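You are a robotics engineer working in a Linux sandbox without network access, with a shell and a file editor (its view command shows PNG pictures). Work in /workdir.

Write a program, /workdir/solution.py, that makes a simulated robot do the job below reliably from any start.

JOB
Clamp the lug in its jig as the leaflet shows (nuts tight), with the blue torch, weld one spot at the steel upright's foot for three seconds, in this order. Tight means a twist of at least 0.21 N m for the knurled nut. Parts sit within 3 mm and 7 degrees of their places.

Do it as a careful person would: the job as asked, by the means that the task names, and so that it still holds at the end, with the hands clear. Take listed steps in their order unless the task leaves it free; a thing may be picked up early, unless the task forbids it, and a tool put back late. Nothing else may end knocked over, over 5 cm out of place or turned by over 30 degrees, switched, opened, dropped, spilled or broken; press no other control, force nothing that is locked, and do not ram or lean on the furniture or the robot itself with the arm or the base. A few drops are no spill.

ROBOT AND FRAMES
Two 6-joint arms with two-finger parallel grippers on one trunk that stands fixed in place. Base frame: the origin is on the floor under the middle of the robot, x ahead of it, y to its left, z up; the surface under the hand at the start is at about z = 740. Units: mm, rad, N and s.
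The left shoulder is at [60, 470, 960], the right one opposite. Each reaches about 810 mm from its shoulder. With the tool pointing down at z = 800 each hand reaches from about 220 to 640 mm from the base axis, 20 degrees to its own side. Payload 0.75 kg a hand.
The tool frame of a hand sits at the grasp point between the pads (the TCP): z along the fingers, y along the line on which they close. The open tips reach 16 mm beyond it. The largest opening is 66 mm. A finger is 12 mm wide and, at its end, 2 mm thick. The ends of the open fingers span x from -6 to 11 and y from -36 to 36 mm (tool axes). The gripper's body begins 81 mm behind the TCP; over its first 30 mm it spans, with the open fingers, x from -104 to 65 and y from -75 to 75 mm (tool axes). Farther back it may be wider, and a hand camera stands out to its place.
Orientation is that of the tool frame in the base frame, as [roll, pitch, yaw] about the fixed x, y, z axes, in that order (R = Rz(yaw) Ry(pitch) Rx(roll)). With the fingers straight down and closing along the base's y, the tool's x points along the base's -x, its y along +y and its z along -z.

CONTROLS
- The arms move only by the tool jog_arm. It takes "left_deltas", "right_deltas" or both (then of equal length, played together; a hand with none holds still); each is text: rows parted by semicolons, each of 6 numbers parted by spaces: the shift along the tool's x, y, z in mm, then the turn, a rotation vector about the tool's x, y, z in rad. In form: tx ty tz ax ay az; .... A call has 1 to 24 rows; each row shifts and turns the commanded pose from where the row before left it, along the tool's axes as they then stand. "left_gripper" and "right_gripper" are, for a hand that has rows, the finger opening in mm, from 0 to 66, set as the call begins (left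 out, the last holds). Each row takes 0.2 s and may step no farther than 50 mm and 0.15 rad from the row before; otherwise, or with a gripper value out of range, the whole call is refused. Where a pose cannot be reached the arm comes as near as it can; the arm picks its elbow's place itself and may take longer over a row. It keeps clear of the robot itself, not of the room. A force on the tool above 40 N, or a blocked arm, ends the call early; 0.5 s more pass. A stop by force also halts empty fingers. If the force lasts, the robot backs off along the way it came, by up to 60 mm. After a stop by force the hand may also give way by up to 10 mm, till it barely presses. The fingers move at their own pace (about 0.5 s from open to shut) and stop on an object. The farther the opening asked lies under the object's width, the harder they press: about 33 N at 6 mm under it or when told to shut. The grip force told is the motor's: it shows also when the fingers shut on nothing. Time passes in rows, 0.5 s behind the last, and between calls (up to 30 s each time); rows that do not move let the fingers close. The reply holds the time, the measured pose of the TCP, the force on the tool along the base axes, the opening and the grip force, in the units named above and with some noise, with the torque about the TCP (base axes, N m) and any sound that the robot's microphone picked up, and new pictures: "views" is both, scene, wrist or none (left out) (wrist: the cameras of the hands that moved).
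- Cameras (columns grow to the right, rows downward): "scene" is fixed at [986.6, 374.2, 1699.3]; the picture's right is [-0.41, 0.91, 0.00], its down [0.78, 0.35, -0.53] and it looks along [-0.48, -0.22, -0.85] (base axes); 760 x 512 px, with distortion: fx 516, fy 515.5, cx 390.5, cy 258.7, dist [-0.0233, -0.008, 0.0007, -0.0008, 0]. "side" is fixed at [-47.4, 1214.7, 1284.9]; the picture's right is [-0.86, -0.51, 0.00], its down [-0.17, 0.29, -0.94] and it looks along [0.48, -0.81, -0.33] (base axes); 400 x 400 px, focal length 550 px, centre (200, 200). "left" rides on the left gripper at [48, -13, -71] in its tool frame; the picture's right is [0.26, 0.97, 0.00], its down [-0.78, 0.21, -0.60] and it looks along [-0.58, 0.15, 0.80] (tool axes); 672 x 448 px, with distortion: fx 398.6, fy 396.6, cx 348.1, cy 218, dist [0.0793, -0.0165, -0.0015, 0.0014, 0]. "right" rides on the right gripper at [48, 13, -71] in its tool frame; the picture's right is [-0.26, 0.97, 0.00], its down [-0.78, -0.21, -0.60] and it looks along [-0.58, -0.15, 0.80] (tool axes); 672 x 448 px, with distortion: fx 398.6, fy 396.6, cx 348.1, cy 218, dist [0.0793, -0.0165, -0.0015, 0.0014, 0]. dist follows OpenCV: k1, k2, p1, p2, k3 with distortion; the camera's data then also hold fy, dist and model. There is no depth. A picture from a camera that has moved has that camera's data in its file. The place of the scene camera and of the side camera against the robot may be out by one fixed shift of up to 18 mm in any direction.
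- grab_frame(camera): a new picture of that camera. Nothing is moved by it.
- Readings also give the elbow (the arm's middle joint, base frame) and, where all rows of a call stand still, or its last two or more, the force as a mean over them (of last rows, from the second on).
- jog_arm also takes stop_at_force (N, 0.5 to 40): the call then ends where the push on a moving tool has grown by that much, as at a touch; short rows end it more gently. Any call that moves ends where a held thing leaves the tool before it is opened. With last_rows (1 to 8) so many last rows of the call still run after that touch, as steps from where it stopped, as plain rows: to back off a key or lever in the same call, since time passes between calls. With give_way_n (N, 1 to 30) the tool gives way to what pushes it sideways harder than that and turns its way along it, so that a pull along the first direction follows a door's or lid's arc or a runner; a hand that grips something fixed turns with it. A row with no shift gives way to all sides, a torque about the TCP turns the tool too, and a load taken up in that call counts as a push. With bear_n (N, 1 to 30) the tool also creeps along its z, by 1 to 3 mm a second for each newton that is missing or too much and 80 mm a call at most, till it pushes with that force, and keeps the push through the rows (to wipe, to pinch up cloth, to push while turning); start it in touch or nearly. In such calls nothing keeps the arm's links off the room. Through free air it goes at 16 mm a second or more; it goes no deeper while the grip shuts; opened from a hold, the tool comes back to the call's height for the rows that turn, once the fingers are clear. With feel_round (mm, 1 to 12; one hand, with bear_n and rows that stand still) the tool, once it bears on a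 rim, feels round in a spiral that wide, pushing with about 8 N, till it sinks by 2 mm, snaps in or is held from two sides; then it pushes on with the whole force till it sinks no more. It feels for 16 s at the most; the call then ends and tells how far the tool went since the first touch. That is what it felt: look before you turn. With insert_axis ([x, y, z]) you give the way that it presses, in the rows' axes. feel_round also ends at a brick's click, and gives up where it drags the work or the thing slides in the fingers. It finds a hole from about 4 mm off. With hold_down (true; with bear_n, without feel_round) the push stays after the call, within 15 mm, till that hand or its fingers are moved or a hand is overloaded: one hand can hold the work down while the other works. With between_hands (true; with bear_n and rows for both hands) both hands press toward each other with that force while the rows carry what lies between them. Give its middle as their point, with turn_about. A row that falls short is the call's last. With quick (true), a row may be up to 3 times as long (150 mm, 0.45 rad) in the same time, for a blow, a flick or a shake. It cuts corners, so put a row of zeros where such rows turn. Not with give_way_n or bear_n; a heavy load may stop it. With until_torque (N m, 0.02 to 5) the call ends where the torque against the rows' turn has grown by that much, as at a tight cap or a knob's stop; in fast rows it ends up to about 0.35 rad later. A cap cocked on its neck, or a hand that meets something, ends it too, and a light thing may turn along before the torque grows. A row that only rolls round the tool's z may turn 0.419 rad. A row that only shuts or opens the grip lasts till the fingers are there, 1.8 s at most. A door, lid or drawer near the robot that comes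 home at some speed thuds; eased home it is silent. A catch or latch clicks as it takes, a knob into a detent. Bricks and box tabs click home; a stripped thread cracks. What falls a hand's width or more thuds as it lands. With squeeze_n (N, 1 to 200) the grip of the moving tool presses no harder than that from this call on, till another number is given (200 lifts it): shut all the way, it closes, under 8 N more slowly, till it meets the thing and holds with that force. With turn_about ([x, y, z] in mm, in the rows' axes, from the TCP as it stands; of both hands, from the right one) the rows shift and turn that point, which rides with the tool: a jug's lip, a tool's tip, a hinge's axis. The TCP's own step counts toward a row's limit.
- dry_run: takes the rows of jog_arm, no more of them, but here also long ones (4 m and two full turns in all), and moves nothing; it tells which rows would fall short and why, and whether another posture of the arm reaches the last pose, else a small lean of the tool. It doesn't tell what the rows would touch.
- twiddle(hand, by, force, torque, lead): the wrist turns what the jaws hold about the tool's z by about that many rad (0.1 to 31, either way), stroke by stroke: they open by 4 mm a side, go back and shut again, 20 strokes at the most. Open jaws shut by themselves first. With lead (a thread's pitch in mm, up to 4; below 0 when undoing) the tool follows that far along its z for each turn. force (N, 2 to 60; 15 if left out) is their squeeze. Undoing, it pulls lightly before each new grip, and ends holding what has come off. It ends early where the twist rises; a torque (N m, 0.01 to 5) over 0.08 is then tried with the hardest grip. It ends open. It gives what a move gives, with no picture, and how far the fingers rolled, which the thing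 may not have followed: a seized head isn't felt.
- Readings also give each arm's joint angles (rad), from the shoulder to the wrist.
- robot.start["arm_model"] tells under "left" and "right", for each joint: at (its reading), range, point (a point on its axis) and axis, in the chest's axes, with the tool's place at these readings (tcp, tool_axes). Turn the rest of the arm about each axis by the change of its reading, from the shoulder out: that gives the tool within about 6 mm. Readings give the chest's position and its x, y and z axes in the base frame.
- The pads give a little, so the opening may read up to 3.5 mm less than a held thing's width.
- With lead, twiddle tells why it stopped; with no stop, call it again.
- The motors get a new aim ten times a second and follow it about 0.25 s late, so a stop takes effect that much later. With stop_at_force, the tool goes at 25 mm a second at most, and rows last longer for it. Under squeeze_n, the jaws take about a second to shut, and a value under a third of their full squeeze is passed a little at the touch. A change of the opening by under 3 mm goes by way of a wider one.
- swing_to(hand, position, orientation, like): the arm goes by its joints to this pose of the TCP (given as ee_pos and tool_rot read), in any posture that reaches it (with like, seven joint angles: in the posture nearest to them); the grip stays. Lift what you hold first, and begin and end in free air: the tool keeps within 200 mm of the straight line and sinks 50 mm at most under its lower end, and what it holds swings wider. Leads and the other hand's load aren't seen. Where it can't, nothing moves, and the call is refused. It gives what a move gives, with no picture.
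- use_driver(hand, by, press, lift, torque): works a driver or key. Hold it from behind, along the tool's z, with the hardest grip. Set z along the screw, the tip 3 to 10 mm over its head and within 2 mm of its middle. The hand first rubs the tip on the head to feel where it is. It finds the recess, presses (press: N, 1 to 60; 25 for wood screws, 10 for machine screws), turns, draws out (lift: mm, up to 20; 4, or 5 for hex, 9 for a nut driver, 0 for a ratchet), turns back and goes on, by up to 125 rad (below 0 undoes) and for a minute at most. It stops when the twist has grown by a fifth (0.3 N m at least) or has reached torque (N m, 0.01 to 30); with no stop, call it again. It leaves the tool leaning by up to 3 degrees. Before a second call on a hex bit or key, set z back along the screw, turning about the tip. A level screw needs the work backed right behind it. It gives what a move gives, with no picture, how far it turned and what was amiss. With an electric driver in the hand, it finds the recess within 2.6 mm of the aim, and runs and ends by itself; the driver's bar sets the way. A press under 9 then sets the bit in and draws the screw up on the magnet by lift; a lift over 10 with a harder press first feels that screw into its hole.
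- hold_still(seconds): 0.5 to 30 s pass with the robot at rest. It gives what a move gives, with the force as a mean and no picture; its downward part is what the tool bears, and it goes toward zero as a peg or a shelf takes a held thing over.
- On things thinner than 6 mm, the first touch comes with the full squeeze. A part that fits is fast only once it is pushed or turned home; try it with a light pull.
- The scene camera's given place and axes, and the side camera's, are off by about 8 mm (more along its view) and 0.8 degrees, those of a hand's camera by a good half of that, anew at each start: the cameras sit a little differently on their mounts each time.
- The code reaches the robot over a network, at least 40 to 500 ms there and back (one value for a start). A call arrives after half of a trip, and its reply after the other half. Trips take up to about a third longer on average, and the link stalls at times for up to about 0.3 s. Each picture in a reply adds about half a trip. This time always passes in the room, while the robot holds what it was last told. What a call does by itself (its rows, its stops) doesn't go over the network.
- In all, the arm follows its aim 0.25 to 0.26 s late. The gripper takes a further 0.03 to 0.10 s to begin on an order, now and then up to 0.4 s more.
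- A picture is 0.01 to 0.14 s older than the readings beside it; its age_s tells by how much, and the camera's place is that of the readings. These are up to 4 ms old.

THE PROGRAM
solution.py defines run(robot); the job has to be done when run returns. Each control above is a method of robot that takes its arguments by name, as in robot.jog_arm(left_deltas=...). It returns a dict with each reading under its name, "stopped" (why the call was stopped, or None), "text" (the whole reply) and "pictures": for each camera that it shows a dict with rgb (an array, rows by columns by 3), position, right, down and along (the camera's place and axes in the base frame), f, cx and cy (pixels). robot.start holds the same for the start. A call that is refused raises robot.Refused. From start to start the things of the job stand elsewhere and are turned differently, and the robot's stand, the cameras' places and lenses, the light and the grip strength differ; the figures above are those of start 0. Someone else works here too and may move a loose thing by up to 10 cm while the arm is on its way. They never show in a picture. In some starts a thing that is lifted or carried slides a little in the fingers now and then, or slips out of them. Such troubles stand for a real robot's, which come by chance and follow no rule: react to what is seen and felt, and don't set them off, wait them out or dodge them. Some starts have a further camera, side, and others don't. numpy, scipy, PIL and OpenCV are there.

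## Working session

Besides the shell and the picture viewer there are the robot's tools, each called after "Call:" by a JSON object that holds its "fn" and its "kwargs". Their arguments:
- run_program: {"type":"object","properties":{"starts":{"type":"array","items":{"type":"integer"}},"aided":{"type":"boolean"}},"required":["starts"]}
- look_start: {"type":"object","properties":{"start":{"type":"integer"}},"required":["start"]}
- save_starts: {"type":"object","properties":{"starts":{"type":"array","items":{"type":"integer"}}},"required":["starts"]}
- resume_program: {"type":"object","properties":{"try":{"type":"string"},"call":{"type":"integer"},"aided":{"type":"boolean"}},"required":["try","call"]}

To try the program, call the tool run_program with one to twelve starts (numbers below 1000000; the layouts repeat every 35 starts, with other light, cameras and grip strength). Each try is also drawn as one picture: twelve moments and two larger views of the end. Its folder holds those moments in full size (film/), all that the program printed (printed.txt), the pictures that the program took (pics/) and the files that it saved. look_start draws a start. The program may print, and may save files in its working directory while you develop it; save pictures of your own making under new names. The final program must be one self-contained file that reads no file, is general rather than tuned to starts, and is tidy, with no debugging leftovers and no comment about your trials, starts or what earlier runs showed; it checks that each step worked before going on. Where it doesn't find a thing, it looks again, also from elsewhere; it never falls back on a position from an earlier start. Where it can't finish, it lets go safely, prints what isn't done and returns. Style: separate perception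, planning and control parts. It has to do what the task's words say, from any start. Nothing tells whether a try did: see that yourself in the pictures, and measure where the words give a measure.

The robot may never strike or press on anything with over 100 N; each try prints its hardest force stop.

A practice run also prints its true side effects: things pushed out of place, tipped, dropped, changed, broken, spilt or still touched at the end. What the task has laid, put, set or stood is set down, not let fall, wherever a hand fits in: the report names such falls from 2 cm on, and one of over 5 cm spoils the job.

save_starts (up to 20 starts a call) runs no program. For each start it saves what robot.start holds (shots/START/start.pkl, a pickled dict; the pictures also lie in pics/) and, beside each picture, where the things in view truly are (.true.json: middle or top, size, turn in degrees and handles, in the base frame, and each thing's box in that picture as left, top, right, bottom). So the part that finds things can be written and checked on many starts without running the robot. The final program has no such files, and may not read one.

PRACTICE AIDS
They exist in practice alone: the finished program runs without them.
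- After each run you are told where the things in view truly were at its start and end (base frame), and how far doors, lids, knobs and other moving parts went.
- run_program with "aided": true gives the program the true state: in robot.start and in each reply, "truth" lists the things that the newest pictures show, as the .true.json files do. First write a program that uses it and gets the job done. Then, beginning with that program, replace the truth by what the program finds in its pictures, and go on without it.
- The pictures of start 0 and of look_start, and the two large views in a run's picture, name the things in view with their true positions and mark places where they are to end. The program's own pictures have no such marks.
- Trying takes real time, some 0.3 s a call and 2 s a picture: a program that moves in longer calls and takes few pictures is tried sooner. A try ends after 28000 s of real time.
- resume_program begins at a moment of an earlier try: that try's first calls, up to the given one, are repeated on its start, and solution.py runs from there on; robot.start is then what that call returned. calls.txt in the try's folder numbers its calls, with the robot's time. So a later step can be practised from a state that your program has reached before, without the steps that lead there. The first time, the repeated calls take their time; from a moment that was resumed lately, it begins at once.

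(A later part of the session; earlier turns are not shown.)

```bash
cd /workdir; cat > solution.py <<'E'
import numpy as np, pickle, time
from scipy.spatial.transform import Rotation as Ro
LOG=[]
DOWN=np.array([[-1,0,0],[0,1,0],[0,0,-1.]])
def Rz(a): return Ro.from_euler('z',a,degrees=True).as_matrix()
def Ry(a): return Ro.from_euler('y',a,degrees=True).as_matrix()
def Rx(a): return Ro.from_euler('x',a,degrees=True).as_matrix()
def run(robot):
    np.set_printoptions(precision=2,suppress=True)
    S={'r':robot.start}
    def call(name,**k):
        try: r=getattr(robot,name)(**k)
        except robot.Refused as e:
            print('REFUSED',name,e); return None
        LOG.append((name,k,r))
        if 'left_ee_pos' in r: S['r']=r
        return r
    def pose(h):
        r=S['r']; return np.array(r[h+'_ee_pos']),Ro.from_euler('xyz',r[h+'_tool_rot']).as_matrix()
    def go(h,p,R,**k):
        p0,R0=pose(h); p=np.array(p,float)
        rv=Ro.from_matrix(R0.T@R).as_rotvec()
        n=int(min(22,max(1,np.ceil(np.linalg.norm(p-p0)/30),np.ceil(np.linalg.norm(rv)/0.12))))
        rows=[];Rc=R0
        for i in range(n):
            rows.append(np.r_[Rc.T@(p-p0)/n,rv/n]); Rc=Rc@Ro.from_rotvec(rv/n).as_matrix()
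        rows+=[np.zeros(6)]*2
        r=call('jog_arm',**{h+'_deltas':';'.join(' '.join('%.4f'%v for v in x) for x in rows)},**k)
        p1,R1=pose(h)
        print(h,'t',S['r']['time'],'goal',p,'err',p1-p,np.degrees(Ro.from_matrix(R1@R.T).as_rotvec()),r and r['stopped'],S['r'][h+'_force'])
        return r
    for i in range(3):
        r=call('jog_arm',left_deltas='0 0 0 0 0 0'); print(r['text'])
    print({k:v for k,v in r.items() if k!='text'})
    r=call('dry_run',left_deltas='-500 0 0 0 0 0'); print(r)
    for d in ['10 0 0','-10 0 0','0 10 0','0 -10 0','0 0 10','0 0 -10']+['1 0 0']*6+['-1 0 0']*6+['0 1 0']*6+['0 -1 0']*6+['0 0 1']*6+['0 0 -1']*6:
        r=call('jog_arm',left_deltas=d+' 0 0 0'); print(d,r['time'],r['left_ee_pos'],r['left_tool_rot'],r['left_force'],r['left_joint angles'])
    r=call('grab_frame',camera='left'); print({k:v for k,v in r.items() if k!='pictures'})
    go('right',[300,-330,980],DOWN,views='wrist')
    go('left',[330,0,950],DOWN,views='wrist')
    go('left',[400,0,860],DOWN,views='wrist')
    go('left',[460,0,820],DOWN,views='wrist')
    go('left',[460,0,900],Ry(35)@DOWN,views='wrist')
    go('left',[420,0,830],Ry(35)@DOWN,views='wrist')
    go('left',[520,0,830],Ry(35)@DOWN,views='both')
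    go('left',[460,30,860],Rz(-90)@DOWN,views='wrist')
    go('left',[400,20,810],Rz(-90)@DOWN,views='wrist')
    go('left',[540,20,810],Rz(-90)@DOWN,views='wrist')
    go('left',[386,138,790],Rz(-47)@DOWN,views='wrist')
    go('left',[386,138,790],Rz(43)@DOWN,views='wrist')
    go('left',[400,300,930],DOWN,views='wrist')
    go('left',[460,435,860],Rz(-33)@DOWN,views='wrist')
    go('left',[460,435,810],Rz(57)@DOWN,views='wrist')
    go('left',[460,435,840],Rz(-33)@Ry(35)@DOWN,views='wrist')
    go('left',[540,383,850],Rz(-33)@DOWN,views='wrist')
    go('left',[510,335,850],Rz(57)@DOWN,views='wrist')
    go('left',[560,415,860],Rz(57)@DOWN,views='both')
    go('right',[424,-169,800],DOWN,views='wrist')
    go('right',[440,-260,920],DOWN,views='wrist')
    go('right',[515,-260,950],Ry(35)@DOWN,views='wrist')
    go('right',[515,-300,880],Rz(90)@DOWN,views='both')
    pickle.dump((robot.start,LOG),open('log.pkl','wb'))
E
```

```text
(no output)
```

Call:
{"fn": "run_program", "kwargs": {"starts": [0], "aided": true}}

```text
start 0: the program ran to its end; ended at 89 s after 70 calls; force stops 0; side effects: none; picture: runs/004_start0/film.png
truly, at the start (base frame, mm): slotted plate middle [460.0, 435.0, 764.0], turned -123.0 degrees; steel upright middle [572.0, 434.0, 785.0], turned -33.0 degrees; gusset middle [540.0, 383.0, 771.0], turned -123.0 degrees; strap clamp middle [386.0, 138.0, 746.0], turned -137.0 degrees; gusset middle [508.0, 333.0, 771.0], turned -123.0 degrees; strap clamp middle [567.0, 190.0, 746.0], turned 117.0 degrees; knurled nut middle [424.0, -169.0, 749.0], turned -5.0 degrees; knurled nut middle [399.0, -455.0, 749.0], turned -101.0 degrees; blue torch middle [515.0, -261.0, 796.0], turned -90.0 degrees; slotted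 board middle [502.0, 408.0, 750.0], turned -123.0 degrees; blue torch trigger middle [515.0, -260.0, 835.0], slid to -0.0 (shut 0.0, open 5.0)
truly, at the end (base frame, mm): slotted plate middle [460.0, 435.0, 764.0], turned -123.0 degrees; steel upright middle [572.0, 434.0, 785.0], turned -33.0 degrees; gusset middle [540.0, 383.0, 771.0], turned -123.0 degrees; strap clamp middle [385.0, 145.0, 746.0], turned -118.0 degrees; gusset middle [508.0, 333.0, 771.0], turned -123.0 degrees; strap clamp middle [567.0, 190.0, 746.0], turned 117.0 degrees; knurled nut middle [494.0, -148.0, 749.0], turned -21.0 degrees; knurled nut middle [399.0, -455.0, 749.0], turned -101.0 degrees; blue torch middle [515.0, -261.0, 796.0], turned -90.0 degrees; blue torch trigger middle [515.0, -260.0, 835.0], slid to -0.0 (shut 0.0, open 5.0); slotted board middle [502.0, 408.0, 750.0], turned -123.0 degrees; blue torch hose middle [669.0, -411.0, 756.0]; leaflet middle [806.0, 334.0, 873.0], turned -102.0 degrees; tack welder switch middle [869.0, -400.0, 851.0], turned to 90.0 degrees (shut 0.0, open 90.0)
truly, parts that move: blue torch trigger slides from 0 (shut) to 5 (open) mm: -0 at the start, -0 to -0 on the way, -0 at the end; tack welder switch turns from 0 (shut) to 90 (open) degrees: 90 at the start, 90 to 90 on the way, 90 at the end
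 'tilt': 0, 'foot_top_z': [740.0, 760.0]}, {'name': 'blue torch trigger', 'centre': [515.0, -260.0, 835.0], 'handles': [[515.0, -260.0, 840.0]], 'moves': 'slides', 'axis': [0.0, 0.0, -1.0], 'now': -0.0, 'shut_open': [0.0, 5.0]}]}
right t 37.7 goal [ 300. -330.  980.] err [-0.3  4.3 -2. ] [0.21 0.29 0.02] None [3.3, 2.5, 1.5]
left t 40.1 goal [330.   0. 950.] err [ 1.9 -2.5  2.5] [ 0.09 -0.4  -0.21] None [-2.2, 5.4, -0.9]
left t 41.9 goal [400.   0. 860.] err [-3.7 -1.4 -0.2] [0.09 0.   0.32] None [-5.4, 7.3, 0.2]
left t 43.0 goal [460.   0. 820.] err [-25.6  -2.1  25.8] [-0.72 -0.52  0.49] None [-3.4, 4.6, 3.9]
left t 43.8 goal [460.   0. 900.] err [-25.4  -2.3 -53.9] [ -0.6  -35.52   0.71] None [-2.0, 2.4, 3.9]
left t 44.6 goal [420.   0. 830.] err [11.2 -2.7 18. ] [ -1.17 -34.6    0.28] None [-5.8, 5.9, 3.9]
left t 45.5 goal [520.   0. 830.] err [-87.5  -1.7  14. ] [ -1.06 -34.48   0.24] None [-0.2, 0.8, 2.1]
left t 49.4 goal [460.  30. 860.] err [ -2.7   3.  -17.6] [1.2  1.41 0.03] None [-3.6, 2.2, -1.4]
left t 51.0 goal [400.  20. 810.] err [ 4.3  3.3 -2.3] [0.11 0.09 0.01] None [6.2, -6.3, -2.5]
left t 52.2 goal [540.  20. 810.] err [-71.8  -3.2  35.3] [-2.28 -1.93  0.45] None [-6.1, 7.9, 6.2]
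left t 54.6 goal [386. 138. 790.] err [ -5.5   2.4 -22.1] [ 1.37  1.13 -1.34] None [4.4, -4.7, 0.4]
left t 58.4 goal [386. 138. 790.] err [-1.   4.  -4.6] [0.58 0.86 0.58] None [2.2, -2.5, -2.5]
left t 61.0 goal [400. 300. 930.] err [ 2.  -2.3  2.5] [-1.12 -0.52  0.66] None [4.2, -2.2, -1.0]
left t 63.2 goal [460. 435. 860.] err [-5.5 -0.5  5.3] [-0.56  0.36 -0.04] None [-5.4, 0.8, 0.7]
left t 67.0 goal [460. 435. 810.] err [4.9 0.9 1.1] [ 0.   -0.73 -0.42] None [-1.6, 1.2, 0.8]
left t 70.9 goal [460. 435. 840.] err [-1.1  2.  -2.9] [0.16 0.38 0.82] None [-6.5, 0.8, 1.2]
left t 73.1 goal [540. 383. 850.] err [-2.6 -2.4 -6.8] [ 0.42  0.82 -0.09] None [5.2, -1.3, -0.9]
left t 76.9 goal [510. 335. 850.] err [ 3.4  4.3 -1.1] [-0.05 -0.08 -0.7 ] None [7.6, -1.3, -1.5]
left t 78.5 goal [560. 415. 860.] err [-4.7 -7.2  8.7] [-0.43 -0.45  0.33] None [-6.4, 1.2, 0.2]
right t 81.3 goal [ 424. -169.  800.] err [ 4.8 -4.9  3. ] [-0.09  0.23 -0.26] None [-3.4, -3.3, 1.3]
right t 83.3 goal [ 440. -260.  920.] err [-3.6  6.6 -4.2] [-0.03  0.52  0.21] None [4.2, 2.8, -1.8]
right t 85.3 goal [ 515. -260.  950.] err [-13.7  -0.9  -1.7] [ 0.55 -5.78  0.46] None [-11.0, -3.4, -2.4]
right t 89.2 goal [ 515. -300.  880.] err [ 0.9  0.9 -6.3] [-0.51  1.01 -0.7 ] None [7.1, 3.2, -0.5]
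```

```bash
cd /workdir; ls runs/004_start0 runs/004_start0/pics; cut -c1-260 runs/004_start0/printed.txt | head -130; tail -25 runs/004_start0/calls.txt | cut -c1-150
```

```text
runs/004_start0:
calls.txt
film
film.png
log.pkl
pics
printed.txt
solution.py

runs/004_start0/pics:
000_left.json
000_left.png
000_right.json
000_right.png
000_scene.json
000_scene.png
000_side.json
000_side.png
053_left.json
053_left.png
054_right.json
054_right.png
056_left.json
056_left.png
057_left.json
057_left.png
058_left.json
058_left.png
060_left.json
060_left.png
061_left.json
061_left.png
062_left.json
062_left.png
062_scene.json
062_scene.png
063_left.json
063_left.png
064_left.json
064_left.png
066_left.json
066_left.png
067_left.json
067_left.png
068_left.json
068_left.png
070_left.json
070_left.png
071_left.json
071_left.png
072_left.json
072_left.png
074_left.json
074_left.png
075_left.json
075_left.png
077_left.json
077_left.png
078_left.json
078_left.png
078_scene.json
078_scene.png
079_right.json
079_right.png
080_right.json
080_right.png
081_right.json
081_right.png
083_right.json
083_right.png
083_scene.json
083_scene.png
time: 0.8
left_ee_pos: [373.5, 187.2, 1000.8]
left_tool_rot: [3.125, -0.017, 3.139]
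left_force: [-2.5, 1.7, -1.9]
left_mean force: [-1.71, 1.43, -1.02]
left_moment: [-0.04, -0.03, -0.01]
left_finger_gap: 65.9
left_finger_force: 0.1
left_joint angles: [0.735, 0.241, 0.0, 1.452, 0.0, 1.475, 0.731]
left_elbow: [155.9, 382.8, 1237.0]
right_ee_pos: [279.2, -72.5, 1045.4]
right_tool_rot: [-3.124, -0.011, -3.138]
right_force: [0.5, 1.0, 0.3]
right_mean force: [0.18, 0.96, 0.45]
right_moment: [-0.04, -0.04, 0.0]
right_finger_gap: 65.9
right_finger_force: 0.0
right_joint angles: [1.066, 0.351, 0.0, 1.14, 0.0, 1.672, 1.063]
right_elbow: [136.9, -331.0, 1221.1]
left joints allow a turn about the tool's z of: [3.665, -2.269]
chest position: [0.2, 0.0, 959.9]
chest axes: [[1.0, 0.0, 0.0], [0.0, 1.0, 0.0], [0.0, 0.0, 1.0]]
time: 1.5
left_ee_pos: [373.5, 187.2, 1000.8]
left_tool_rot: [3.125, -0.017, 3.139]
left_force: [-2.3, 0.9, -1.7]
left_mean force: [-1.73, 1.36, -0.79]
left_moment: [-0.04, 0.0, -0.01]
left_finger_gap: 65.9
left_finger_force: 0.1
left_joint angles: [0.735, 0.241, 0.0, 1.452, 0.0, 1.475, 0.731]
left_elbow: [155.9, 382.8, 1237.0]
right_ee_pos: [279.2, -72.5, 1045.4]
right_tool_rot: [-3.124, -0.011, -3.138]
right_force: [1.2, 1.5, 0.2]
right_mean force: [0.55, 1.35, 0.47]
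right_moment: [0.03, 0.0, -0.02]
right_finger_gap: 65.9
right_finger_force: 0.0
right_joint angles: [1.066, 0.351, 0.0, 1.14, 0.0, 1.672, 1.063]
right_elbow: [136.9, -331.0, 1221.1]
left joints allow a turn about the tool's z of: [3.665, -2.269]
chest position: [0.2, 0.0, 959.9]
chest axes: [[1.0, 0.0, 0.0], [0.0, 1.0, 0.0], [0.0, 0.0, 1.0]]
time: 2.3
left_ee_pos: [373.6, 187.2, 1000.9]
left_tool_rot: [3.125, -0.017, 3.139]
left_force: [-1.3, 1.9, -0.7]
left_mean force: [-1.85, 1.75, -0.59]
left_moment: [-0.03, -0.02, -0.02]
left_finger_gap: 65.9
left_finger_force: 0.0
left_joint angles: [0.735, 0.241, 0.0, 1.45, 0.0, 1.475, 0.731]
left_elbow: [155.9, 382.8, 1237.0]
right_ee_pos: [279.2, -72.5, 1045.4]
right_tool_rot: [-3.124, -0.011, -3.138]
right_force: [1.6, 0.9, 0.5]
right_mean force: [1.06, 1.08, 0.42]
right_moment: [-0.05, 0.0, 0.02]
right_finger_gap: 65.9
right_finger_force: 0.0
right_joint angles: [1.066, 0.351, 0.0, 1.14, 0.0, 1.672, 1.063]
right_elbow: [136.9, -331.0, 1221.1]
left joints allow a turn about the tool's z of: [3.665, -2.269]
chest position: [0.2, 0.0, 959.9]
chest axes: [[1.0, 0.0, 0.0], [0.0, 1.0, 0.0], [0.0, 0.0, 1.0]]
{'stopped': None, 'time': 2.3, 'left_ee_pos': [373.6, 187.2, 1000.9], 'left_tool_rot': [3.125, -0.017, 3.139], 'left_force': [-1.3, 1.9, -0.7], 'left_mean force': [-1.85, 1.75, -0.59], 'left_moment': [-0.03, -0.02, -0.02], 'left_finger_gap': 65.9, 'left_finger
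{'stopped': None, 'text': 'left hand would fall short: row 1 (row 1: the arm is stretched; short by 340.0 mm and 0.0 rad; no clear posture reaches the last pose from here)', 'left hand would fall short': 'row 1 (row 1: the arm is stretched; short by 340.0 mm a
10 0 0 3.2 [367.0, 188.0, 996.8] [3.119, -0.024, 3.14] [4.1, -3.3, 1.9] [0.744, 0.23, 0.0, 1.482, 0.0, 1.464, 0.742]
-10 0 0 4.0 [370.2, 187.0, 1000.7] [3.124, -0.017, 3.138] [-4.3, 3.7, -1.5] [0.74, 0.232, 0.0, 1.464, 0.0, 1.47, 0.737]
0 10 0 4.7 [373.5, 193.9, 998.0] [3.119, -0.023, 3.14] [4.2, -3.7, 1.6] [0.723, 0.232, 0.0, 1.475, 0.0, 1.468, 0.719]
0 -10 0 5.5 [374.7, 190.8, 1000.5] [3.124, -0.017, -3.142] [-4.6, 5.2, -2.4] [0.726, 0.236, 0.0, 1.461, 0.0, 1.47, 0.724]
0 0 10 6.3 [377.0, 188.2, 995.8] [3.133, -0.009, 3.141] [0.9, 0.2, 2.5] [0.728, 0.241, 0.0, 1.468, 0.0, 1.445, 0.726]
0 0 -10 7.1 [374.0, 190.5, 997.6] [3.119, -0.023, -3.142] [-3.0, 2.2, -2.2] [0.728, 0.241, 0.0, 1.463, 0.0, 1.471, 0.728]
1 0 0 7.8 [373.1, 189.5, 998.0] [3.119, -0.023, -3.142] [-0.4, 0.9, -0.1] [0.731, 0.241, 0.0, 1.461, 0.0, 1.471, 0.73]
1 0 0 8.6 [373.0, 189.5, 998.0] [3.119, -0.023, -3.142] [0.4, 1.3, -1.6] [0.731, 0.241, 0.0, 1.461, 0.0, 1.471, 0.73]
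1 0 0 9.4 [372.8, 189.1, 998.1] [3.119, -0.023, -3.142] [1.7, -1.4, -0.1] [0.731, 0.241, 0.0, 1.461, 0.0, 1.471, 0.731]
1 0 0 10.2 [372.6, 188.2, 998.3] [3.121, -0.021, -3.141] [3.8, -2.8, 0.8] [0.735, 0.241, 0.0, 1.461, 0.0, 1.47, 0.733]
1 0 0 10.9 [372.0, 188.2, 997.6] [3.119, -0.023, -3.142] [5.1, -2.8, -0.4] [0.735, 0.241, 0.0, 1.464, 0.0, 1.47, 0.735]
1 0 0 11.7 [371.8, 188.2, 997.5] [3.119, -0.023, -3.142] [5.1, -2.5, 1.6] [0.737, 0.241, 0.0, 1.464, -0.002, 1.47, 0.735]
-1 0 0 12.5 [371.7, 188.2, 997.5] [3.119, -0.023, -3.142] [4.2, -2.1, 1.3] [0.737, 0.241, 0.0, 1.464, -0.002, 1.47, 0.735]
-1 0 0 13.2 [371.7, 188.2, 997.6] [3.119, -0.023, -3.142] [1.8, -1.1, -0.1] [0.737, 0.241, 0.0, 1.464, -0.002, 1.47, 0.735]
-1 0 0 14.0 [371.5, 188.4, 997.7] [3.119, -0.023, -3.142] [-1.2, 1.0, -0.8] [0.737, 0.241, 0.0, 1.464, -0.002, 1.47, 0.735]
-1 0 0 14.8 [371.5, 188.4, 997.8] [3.119, -0.023, -3.142] [-1.7, 2.2, -2.4] [0.737, 0.241, 0.0, 1.464, -0.002, 1.471, 0.735]
-1 0 0 15.5 [372.0, 187.7, 999.4] [3.121, -0.021, -3.142] [-2.9, 2.9, -1.1] [0.737, 0.241, 0.0, 1.459, -0.002, 1.473, 0.735]
-1 0 0 16.3 [372.1, 187.6, 999.5] [3.121, -0.021, -3.142] [-3.0, 2.3, -1.8] [0.737, 0.241, 0.0, 1.457, -0.002, 1.473, 0.735]
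0 1 0 17.1 [372.2, 187.6, 999.6] [3.121, -0.021, -3.142] [-2.6, 2.5, -2.2] [0.737, 0.241, 0.0, 1.457, -0.002, 1.473, 0.735]
0 1 0 17.9 [372.3, 187.5, 999.7] [3.121, -0.021, -3.142] [-0.9, 0.9, -0.7] [0.737, 0.241, 0.0, 1.457, -0.002, 1.473, 0.735]
0 1 0 18.6 [372.3, 187.6, 999.7] [3.121, -0.019, 3.14] [-0.1, -0.1, 0.1] [0.737, 0.241, 0.0, 1.457, -0.002, 1.473, 0.733]
0 1 0 19.4 [373.0, 187.6, 999.7] [3.122, -0.018, 3.138] [0.5, -2.3, 0.8] [0.735, 0.241, 0.0, 1.457, -0.002, 1.471, 0.731]
0 1 0 20.2 [373.3, 187.9, 999.5] [3.124, -0.018, 3.138] [3.1, -3.8, 1.1] [0.733, 0.241, 0.0, 1.457, -0.002, 1.47, 0.73]
0 1 0 21.0 [374.3, 189.2, 999.5] [3.122, -0.019, 3.138] [3.0, -3.8, 1.2] [0.73, 0.239, 0.0, 1.459, -0.002, 1.47, 0.726]
0 -1 0 21.7 [374.3, 189.3, 999.4] [3.122, -0.019, 3.14] [2.0, -2.5, -0.6] [0.73, 0.239, 0.0, 1.459, -0.002, 1.47, 0.726]
0 -1 0 22.5 [374.3, 189.4, 999.4] [3.122, -0.019, 3.14] [-0.9, -0.1, 0.6] [0.73, 0.239, 0.0, 1.459, -0.002, 1.47, 0.726]
0 -1 0 23.3 [374.3, 189.4, 999.5] [3.122, -0.019, 3.14] [-0.1, 0.4, -0.3] [0.73, 0.239, 0.0, 1.459, -0.002, 1.47, 0.726]
0 -1 0 24.1 [374.2, 189.5, 999.5] [3.122, -0.019, 3.14] [-1.2, 0.6, -0.3] [0.73, 0.239, 0.0, 1.459, -0.002, 1.471, 0.726]
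0 -1 0 24.8 [374.1, 189.6, 999.6] [3.122, -0.019, 3.14] [-2.9, 1.7, -0.7] [0.73, 0.239, 0.0, 1.459, -0.002, 1.471, 0.726]
0 -1 0 25.6 [374.7, 188.7, 1001.5] [3.124, -0.017, 3.14] [-4.8, 4.3, -2.2] [0.73, 0.241, 0.0, 1.45, -0.002, 1.475, 0.726]
0 0 1 26.4 [374.9, 188.5, 1001.6] [3.126, -0.016, 3.14] [-1.3, 2.0, 0.1] [0.73, 0.241, 0.0, 1.45, -0.002, 1.473, 0.726]
0 0 1 27.1 [375.4, 188.1, 1001.5] [3.128, -0.014, 3.138] [-1.8, 1.5, -0.3] [0.73, 0.241, 0.0, 1.45, -0.002, 1.471, 0.726]
0 0 1 27.9 [376.3, 187.7, 1001.4] [3.13, -0.01, 3.138] [0.4, 0.4, 2.0] [0.73, 0.241, 0.0, 1.45, -0.002, 1.468, 0.726]
0 0 1 28.7 [376.7, 187.3, 1001.3] [3.131, -0.009, 3.138] [0.5, -0.3, 2.5] [0.73, 0.241, 0.0, 1.45, -0.002, 1.464, 0.726]
0 0 1 29.4 [376.6, 187.3, 1001.1] [3.131, -0.01, 3.138] [1.1, 0.6, 1.8] [0.73, 0.241, 0.0, 1.45, -0.002, 1.464, 0.726]
0 0 1 30.2 [376.0, 187.3, 998.6] [3.13, -0.01, 3.138] [0.7, -0.9, 2.1] [0.73, 0.241, 0.0, 1.459, -0.002, 1.457, 0.726]
0 0 -1 31.0 [375.8, 187.4, 998.5] [3.129, -0.011, -3.141] [-0.1, 1.3, 0.4] [0.73, 0.241, 0.0, 1.459, -0.002, 1.459, 0.73]
0 0 -1 31.8 [375.7, 187.4, 998.4] [3.129, -0.012, -3.141] [0.8, 0.1, 0.6] [0.731, 0.243, 0.0, 1.459, -0.002, 1.459, 0.73]
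0 0 -1 32.5 [375.0, 188.3, 998.5] [3.126, -0.016, 3.142] [-0.8, 1.2, -0.7] [0.731, 0.243, 0.0, 1.459, -0.002, 1.464, 0.73]
0 0 -1 33.3 [374.6, 188.5, 998.5] [3.124, -0.018, 3.142] [-0.5, 1.1, -0.6] [0.731, 0.243, 0.0, 1.459, -0.002, 1.466, 0.73]
0 0 -1 34.1 [374.2, 188.8, 998.8] [3.122, -0.019, -3.141] [-2.0, 2.2, -1.1] [0.731, 0.243, 0.0, 1.459, -0.002, 1.47, 0.73]
0 0 -1 34.8 [374.2, 188.7, 998.9] [3.122, -0.019, -3.141] [-2.2, 2.5, -2.2] [0.731, 0.243, 0.0, 1.457, -0.002, 1.47, 0.73]
{'stopped': None, 'text': 'taken', 'taken': '', 'truth': [{'name': 'slotted plate', 'centre': [460.0, 435.0, 764.0], 'size': [120.0, 58.0, 8.0], 'yaw': -123.0, 'tilt': 0, 'foot_top_z': [760.0, 768.0]}, {'name': 'steel upright', 'centre': [572.0, 434.0, 785.0],
right t 37.7 goal [ 300. -330.  980.] err [-0.3  4.3 -2. ] [0.21 0.29 0.02] None [3.3, 2.5, 1.5]
left t 40.1 goal [330.   0. 950.] err [ 1.9 -2.5  2.5] [ 0.09 -0.4  -0.21] None [-2.2, 5.4, -0.9]
left t 41.9 goal [400.   0. 860.] err [-3.7 -1.4 -0.2] [0.09 0.   0.32] None [-5.4, 7.3, 0.2]
left t 43.0 goal [460.   0. 820.] err [-25.6  -2.1  25.8] [-0.72 -0.52  0.49] None [-3.4, 4.6, 3.9]
left t 43.8 goal [460.   0. 900.] err [-25.4  -2.3 -53.9] [ -0.6  -35.52   0.71] None [-2.0, 2.4, 3.9]
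left t 44.6 goal [420.   0. 830.] err [11.2 -2.7 18. ] [ -1.17 -34.6    0.28] None [-5.8, 5.9, 3.9]
left t 45.5 goal [520.   0. 830.] err [-87.5  -1.7  14. ] [ -1.06 -34.48   0.24] None [-0.2, 0.8, 2.1]
left t 49.4 goal [460.  30. 860.] err [ -2.7   3.  -17.6] [1.2  1.41 0.03] None [-3.6, 2.2, -1.4]
left t 51.0 goal [400.  20. 810.] err [ 4.3  3.3 -2.3] [0.11 0.09 0.01] None [6.2, -6.3, -2.5]
left t 52.2 goal [540.  20. 810.] err [-71.8  -3.2  35.3] [-2.28 -1.93  0.45] None [-6.1, 7.9, 6.2]
left t 54.6 goal [386. 138. 790.] err [ -5.5   2.4 -22.1] [ 1.37  1.13 -1.34] None [4.4, -4.7, 0.4]
left t 58.4 goal [386. 138. 790.] err [-1.   4.  -4.6] [0.58 0.86 0.58] None [2.2, -2.5, -2.5]
left t 61.0 goal [400. 300. 930.] err [ 2.  -2.3  2.5] [-1.12 -0.52  0.66] None [4.2, -2.2, -1.0]
left t 63.2 goal [460. 435. 860.] err [-5.5 -0.5  5.3] [-0.56  0.36 -0.04] None [-5.4, 0.8, 0.7]
left t 67.0 goal [460. 435. 810.] err [4.9 0.9 1.1] [ 0.   -0.73 -0.42] None [-1.6, 1.2, 0.8]
left t 70.9 goal [460. 435. 840.] err [-1.1  2.  -2.9] [0.16 0.38 0.82] None [-6.5, 0.8, 1.2]
left t 73.1 goal [540. 383. 850.] err [-2.6 -2.4 -6.8] [ 0.42  0.82 -0.09] None [5.2, -1.3, -0.9]
left t 76.9 goal [510. 335. 850.] err [ 3.4  4.3 -1.1] [-0.05 -0.08 -0.7 ] None [7.6, -1.3, -1.5]
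left t 78.5 goal [560. 415. 860.] err [-4.7 -7.2  8.7] [-0.43 -0.45  0.33] None [-6.4, 1.2, 0.2]
46 34.8 s jog_arm
47 34.9 s grab_frame
48 37.7 s jog_arm
49 40.1 s jog_arm
50 41.9 s jog_arm
51 43.0 s jog_arm
52 43.8 s jog_arm
53 44.6 s jog_arm
54 45.5 s jog_arm
55 49.4 s jog_arm
56 51.0 s jog_arm
57 52.2 s jog_arm
58 54.6 s jog_arm
59 58.4 s jog_arm
60 61.0 s jog_arm
61 63.2 s jog_arm
62 67.0 s jog_arm
63 70.9 s jog_arm
64 73.1 s jog_arm
65 76.9 s jog_arm
66 78.5 s jog_arm
67 81.3 s jog_arm
68 83.3 s jog_arm
69 85.3 s jog_arm
70 89.2 s jog_arm
```

View /workdir/runs/004_start0/film.png

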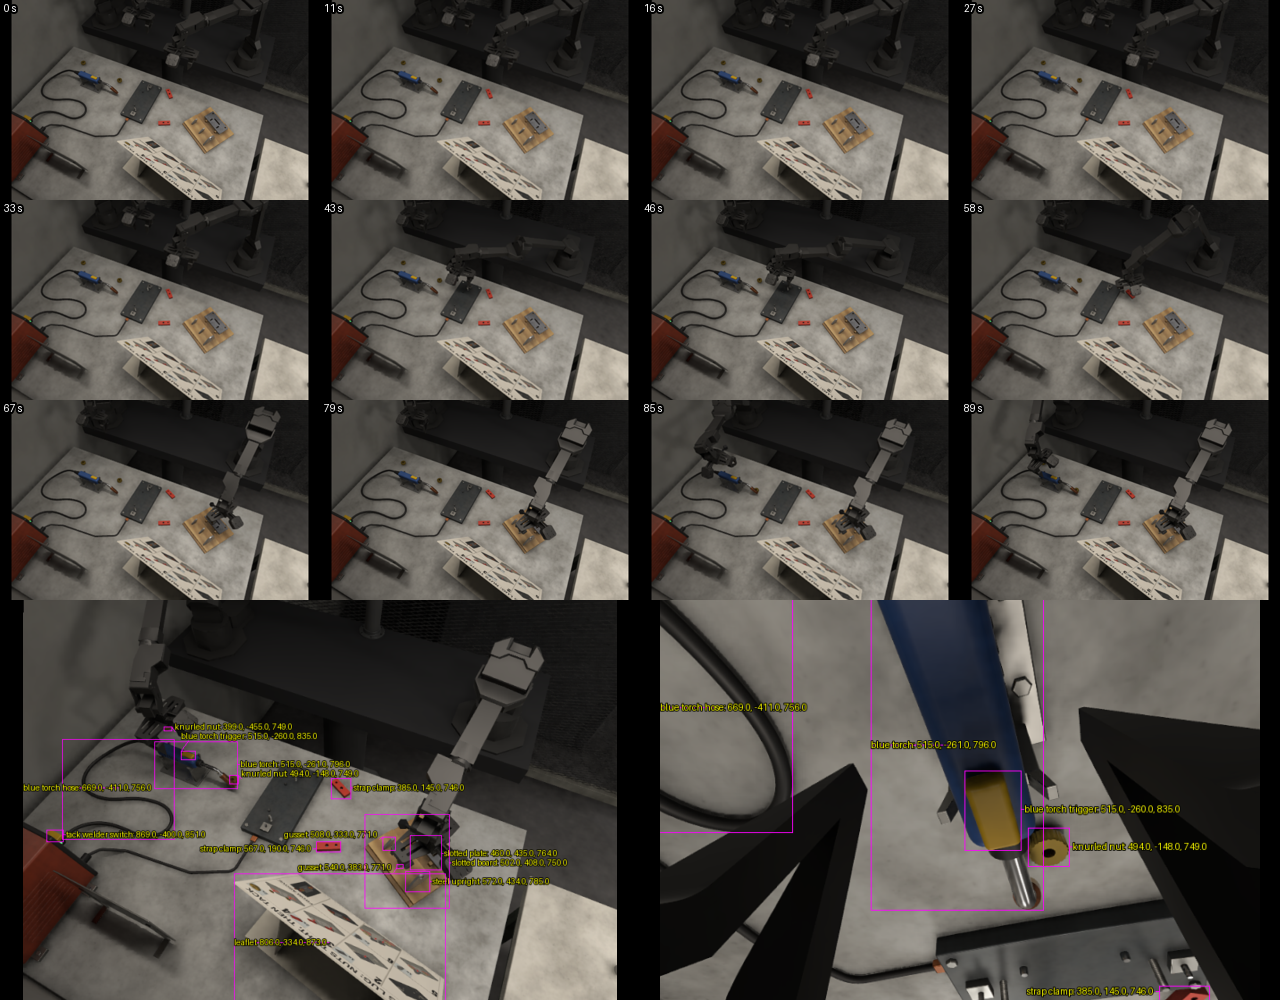

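```bash
cd /workdir; cat > tile.py <<'E'
import cv2,sys,numpy as np,glob
def tile(files,out,cols=3,scale=1.0,gamma=1.0):
    ims=[]
    for f in files:
        im=cv2.imread(f) if isinstance(f,str) else f.copy()
        if gamma!=1: im=(255*(im/255.)**gamma).astype(np.uint8)
        if ims or scale!=1:
            sz=(ims[0].shape[1],ims[0].shape[0]) if ims else (int(im.shape[1]*scale),int(im.shape[0]*scale))
            im=cv2.resize(im,sz,interpolation=cv2.INTER_AREA if sz[0]<im.shape[1] else cv2.INTER_CUBIC)
        if isinstance(f,str): cv2.putText(im,f.split('/')[-1][:-4],(5,im.shape[0]-8),0,0.6,(0,255,255),1)
        ims.append(im)
    while len(ims)%cols: ims.append(np.zeros_like(ims[0]))
    cv2.imwrite(out,np.vstack([np.hstack(ims[i:i+cols]) for i in range(0,len(ims),cols)]))
if __name__=='__main__':
    d=glob.glob('runs/'+sys.argv[1]+'_*')[0]; cols=int(sys.argv[2]); sc=float(sys.argv[3])
    fs=[]
    for n in sys.argv[4:]:
        g=sorted(glob.glob(f'{d}/pics/{n}*.png')) or sorted(glob.glob(f'{d}/{n}*.png')+glob.glob(f'{d}/{n}*.jpg'))
        fs.append(g[0])
    tile(fs,'tmp/a.png',cols,sc,0.75)
E
python3 tile.py 004 3 1 056 057 058 063 064 066 068 070 071; cp tmp/a.png tmp/b.png; python3 tile.py 004 3 1 072 074 075 077 078 079 080 081 083
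```

```text
(no output)
```

View /workdir/tmp/b.png

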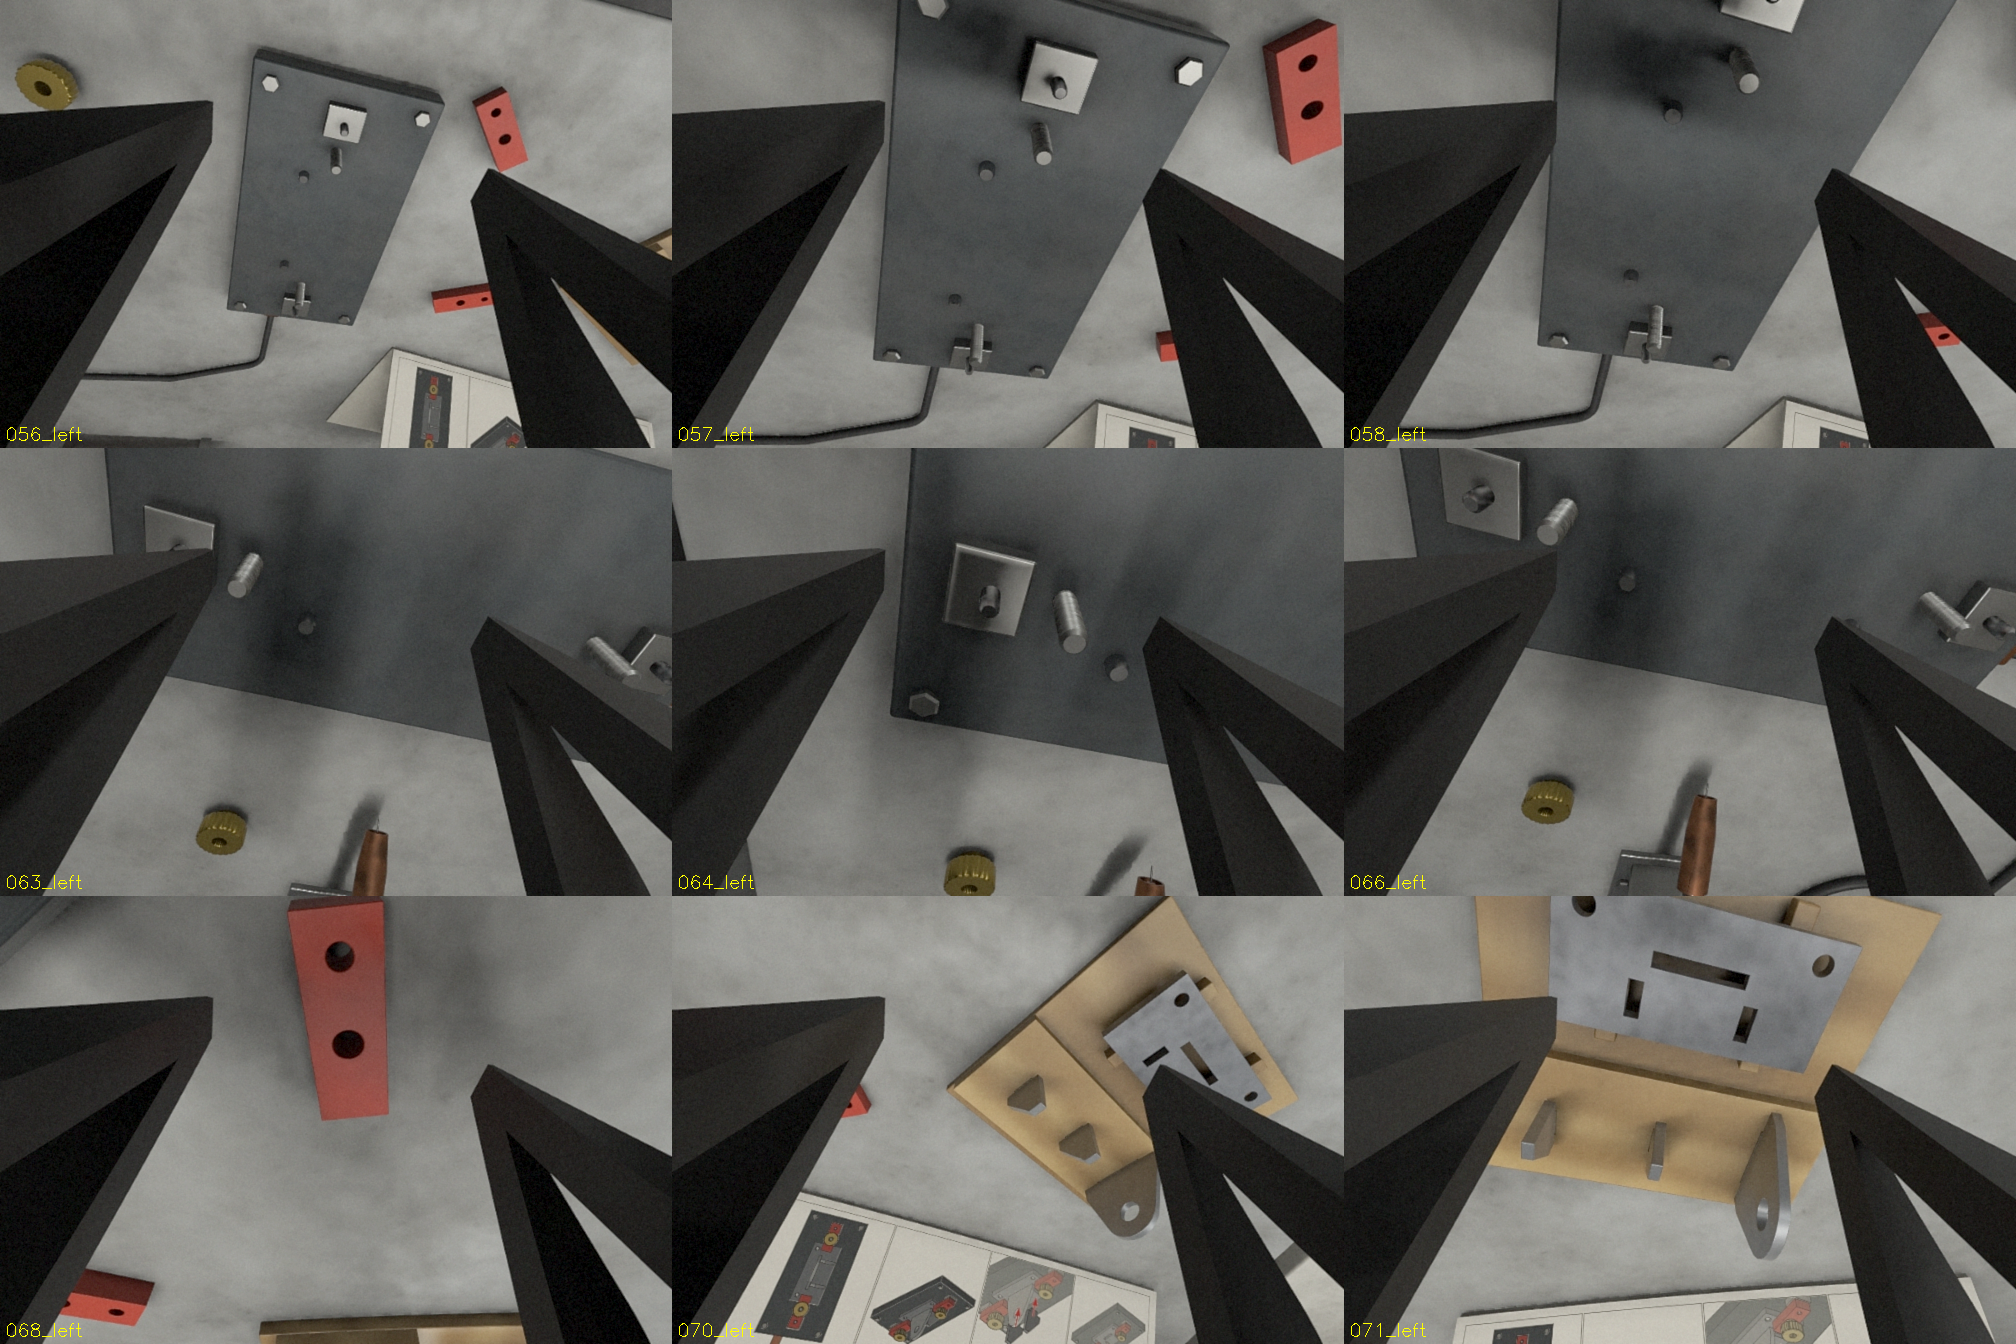

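View /workdir/tmp/a.png

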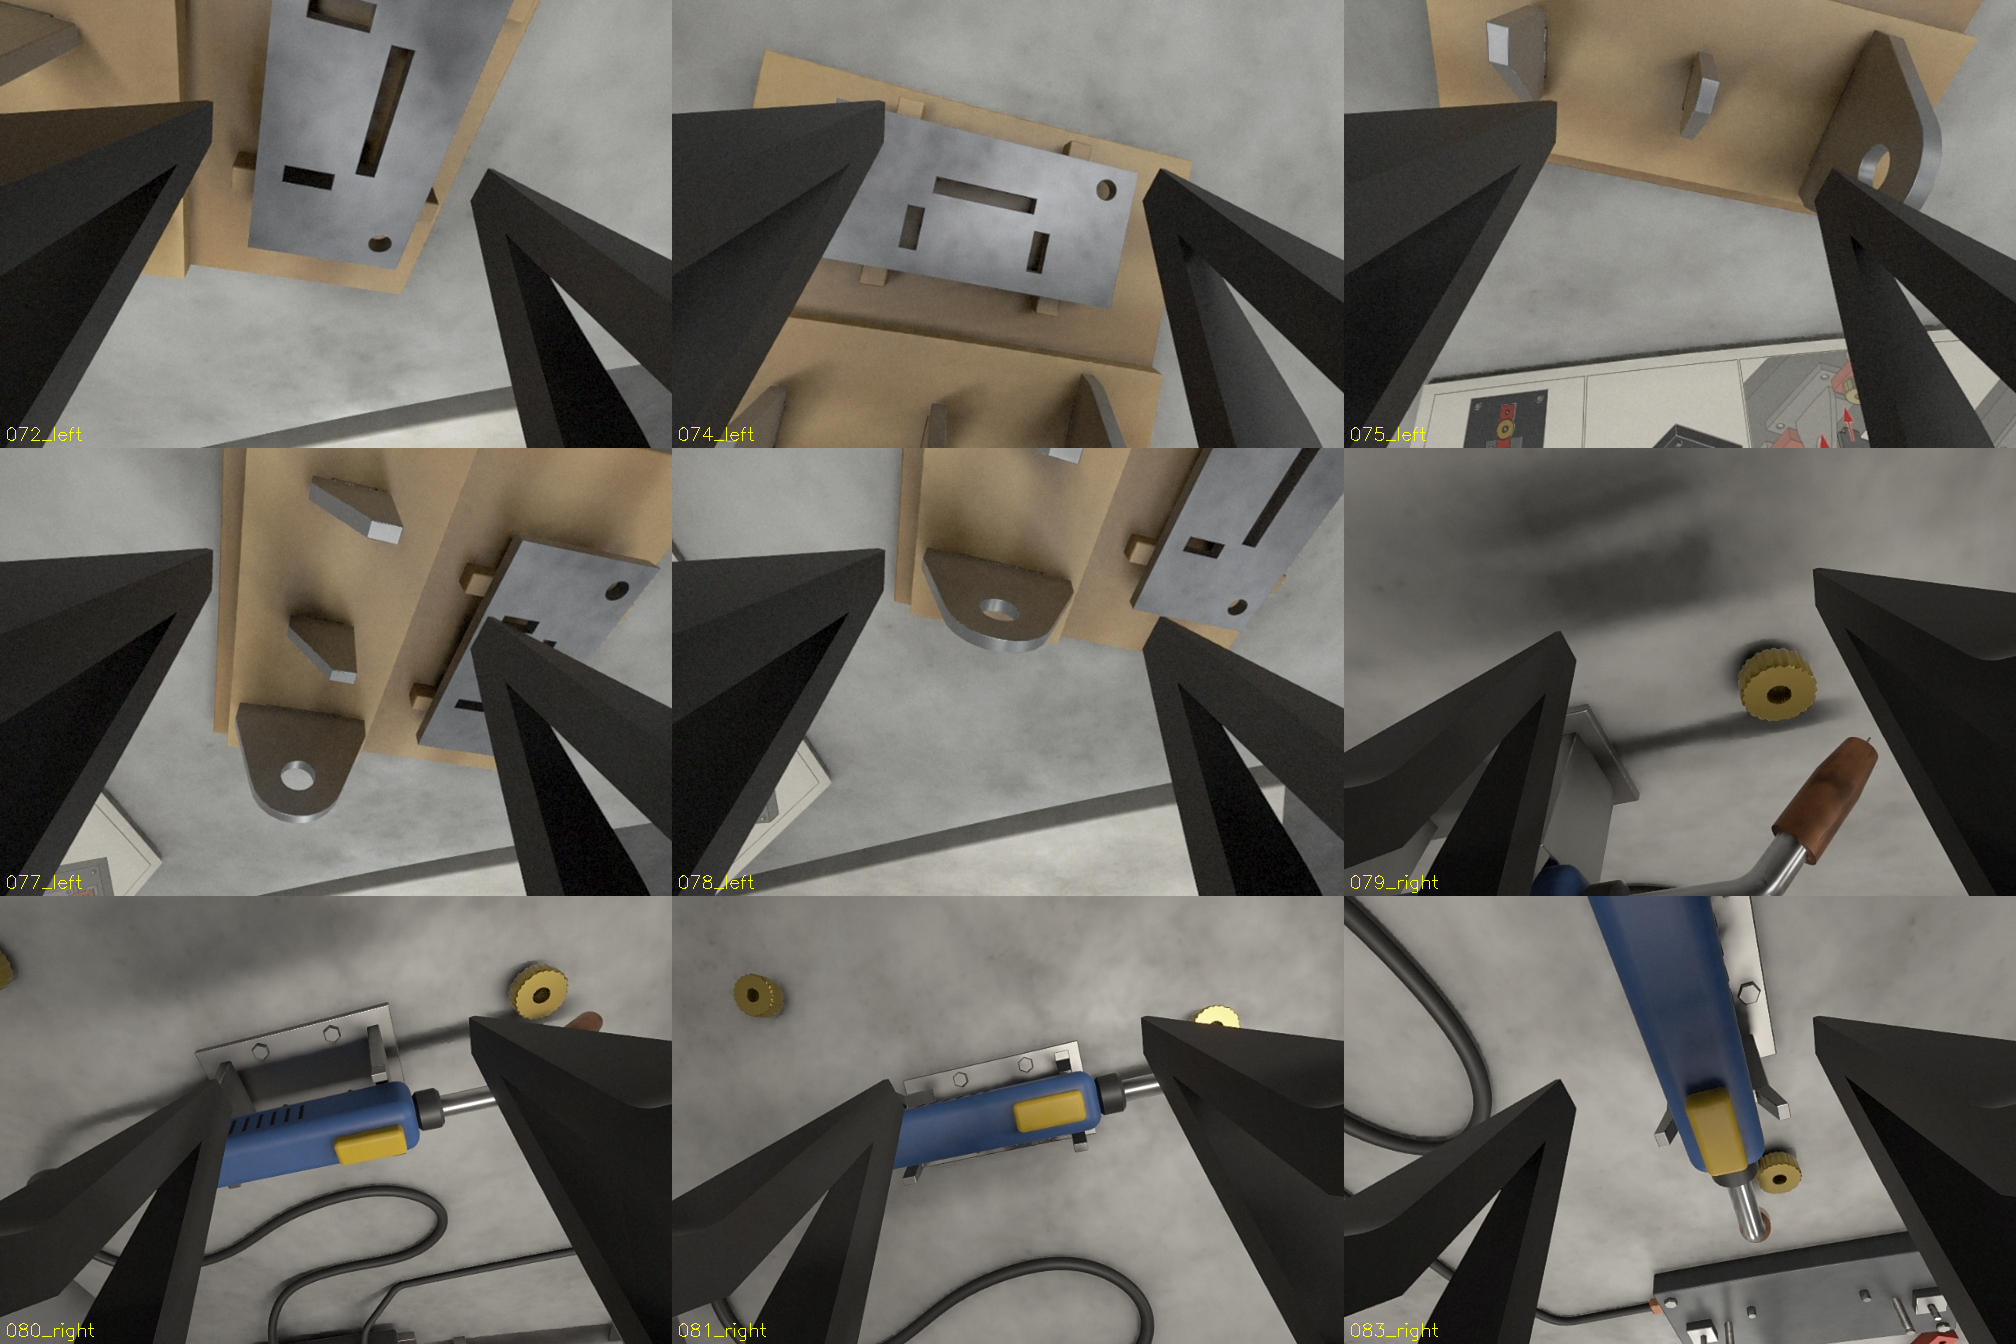

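```bash
cd /workdir; cat > dev.py <<'E'
import json,pickle,glob,cv2,numpy as np
from scipy.spatial.transform import Rotation as Ro
np.set_printoptions(precision=2,suppress=True,linewidth=170)
class Cam:
    def __init__(s,d):
        s.p=np.array(d['position'],float); R=np.array([d['right'],d['down'],d['along']],float).T
        u,_,v=np.linalg.svd(R); s.R=u@v
        s.K=np.array([[d['f'],0,d['cx']],[0,d.get('fy',d['f']),d['cy']],[0,0,1.]]); s.D=np.array(d.get('dist',[0]*5),float)
        s.rgb=d.get('rgb')
    def proj(s,P):
        X=(np.atleast_2d(P)-s.p)@s.R
        return cv2.projectPoints(X.reshape(-1,1,3).astype(float),np.zeros(3),np.zeros(3),s.K,s.D)[0][:,0]
    def ray(s,uv):
        n=cv2.undistortPoints(np.array(uv,float).reshape(-1,1,2),s.K,s.D)[:,0]
        return np.c_[n,np.ones(len(n))]@s.R.T
    def onz(s,uv,z):
        d=s.ray(uv); return s.p+d*((z-s.p[2])/d[:,2])[:,None]
def load(run,n):
    f=glob.glob(f'/workdir/runs/{run}_*/pics/{n}*.png')[0]
    c=Cam(json.load(open(f[:-4]+'.json'))); c.rgb=cv2.imread(f)[:,:,::-1].copy(); return c
E
python3 - <<'E'
from dev import *
c=load('004','056')
print(c.onz([[254,57],[443,104],[352,325],[227,309]],756))
print(c.onz([[270,83],[422,120],[345,320],[240,306]],759))
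print(c.onz([[303,178],[284,264]],763))
print(c.onz([[336,168],[300,306]],790))
c=load('004','000_scene')
print(c.onz([[336,207],[384,224],[332,313],[279,294]],756))
import pickle
# the jig's place relative to the torch, seen from above, for all starts
ims=[]
for s in range(35):
    d=pickle.load(open(f'shots/{s}/start.pkl','rb')); c=Cam(d['pictures']['scene'])
    t=[x for x in json.load(open(f'shots/{s}/pics/000_scene.true.json'))['things'] if x['name']=='blue torch'][0]['centre']
    X,Y=np.meshgrid(t[0]+200-np.arange(0,450,2.),t[1]+450-np.arange(0,400,2.),indexing='ij')
    uv=c.proj(np.c_[X.ravel(),Y.ravel(),756+0*X.ravel()]).reshape(*X.shape,2).astype(np.float32)
    im=cv2.remap(c.rgb[:,:,::-1].copy(),uv[...,0],uv[...,1],1); cv2.putText(im,f'{s} {t[0]:.0f} {t[1]:.0f}',(3,15),0,.5,(0,255,255),1); ims.append(im)
cv2.imwrite('tmp/a.png',np.vstack([np.hstack(ims[i:i+7]) for i in range(0,35,7)]))
E
```

```text
[[369.62 -54.57 756.  ]
 [367.74  73.42 756.  ]
 [614.05  75.13 756.  ]
 [620.39 -52.82 756.  ]]
[[382.07 -42.41 759.  ]
 [380.85  62.93 759.  ]
 [604.41  65.12 759.  ]
 [609.06 -40.5  759.  ]]
[[445.3   -8.43 763.  ]
 [537.97  -8.02 763.  ]]
[[415.3   10.64 790.  ]
 [558.16  12.84 790.  ]]
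[[375.75 -37.17 756.  ]
 [374.32  83.33 756.  ]
 [618.44  79.39 756.  ]
 [624.79 -40.66 756.  ]]
```

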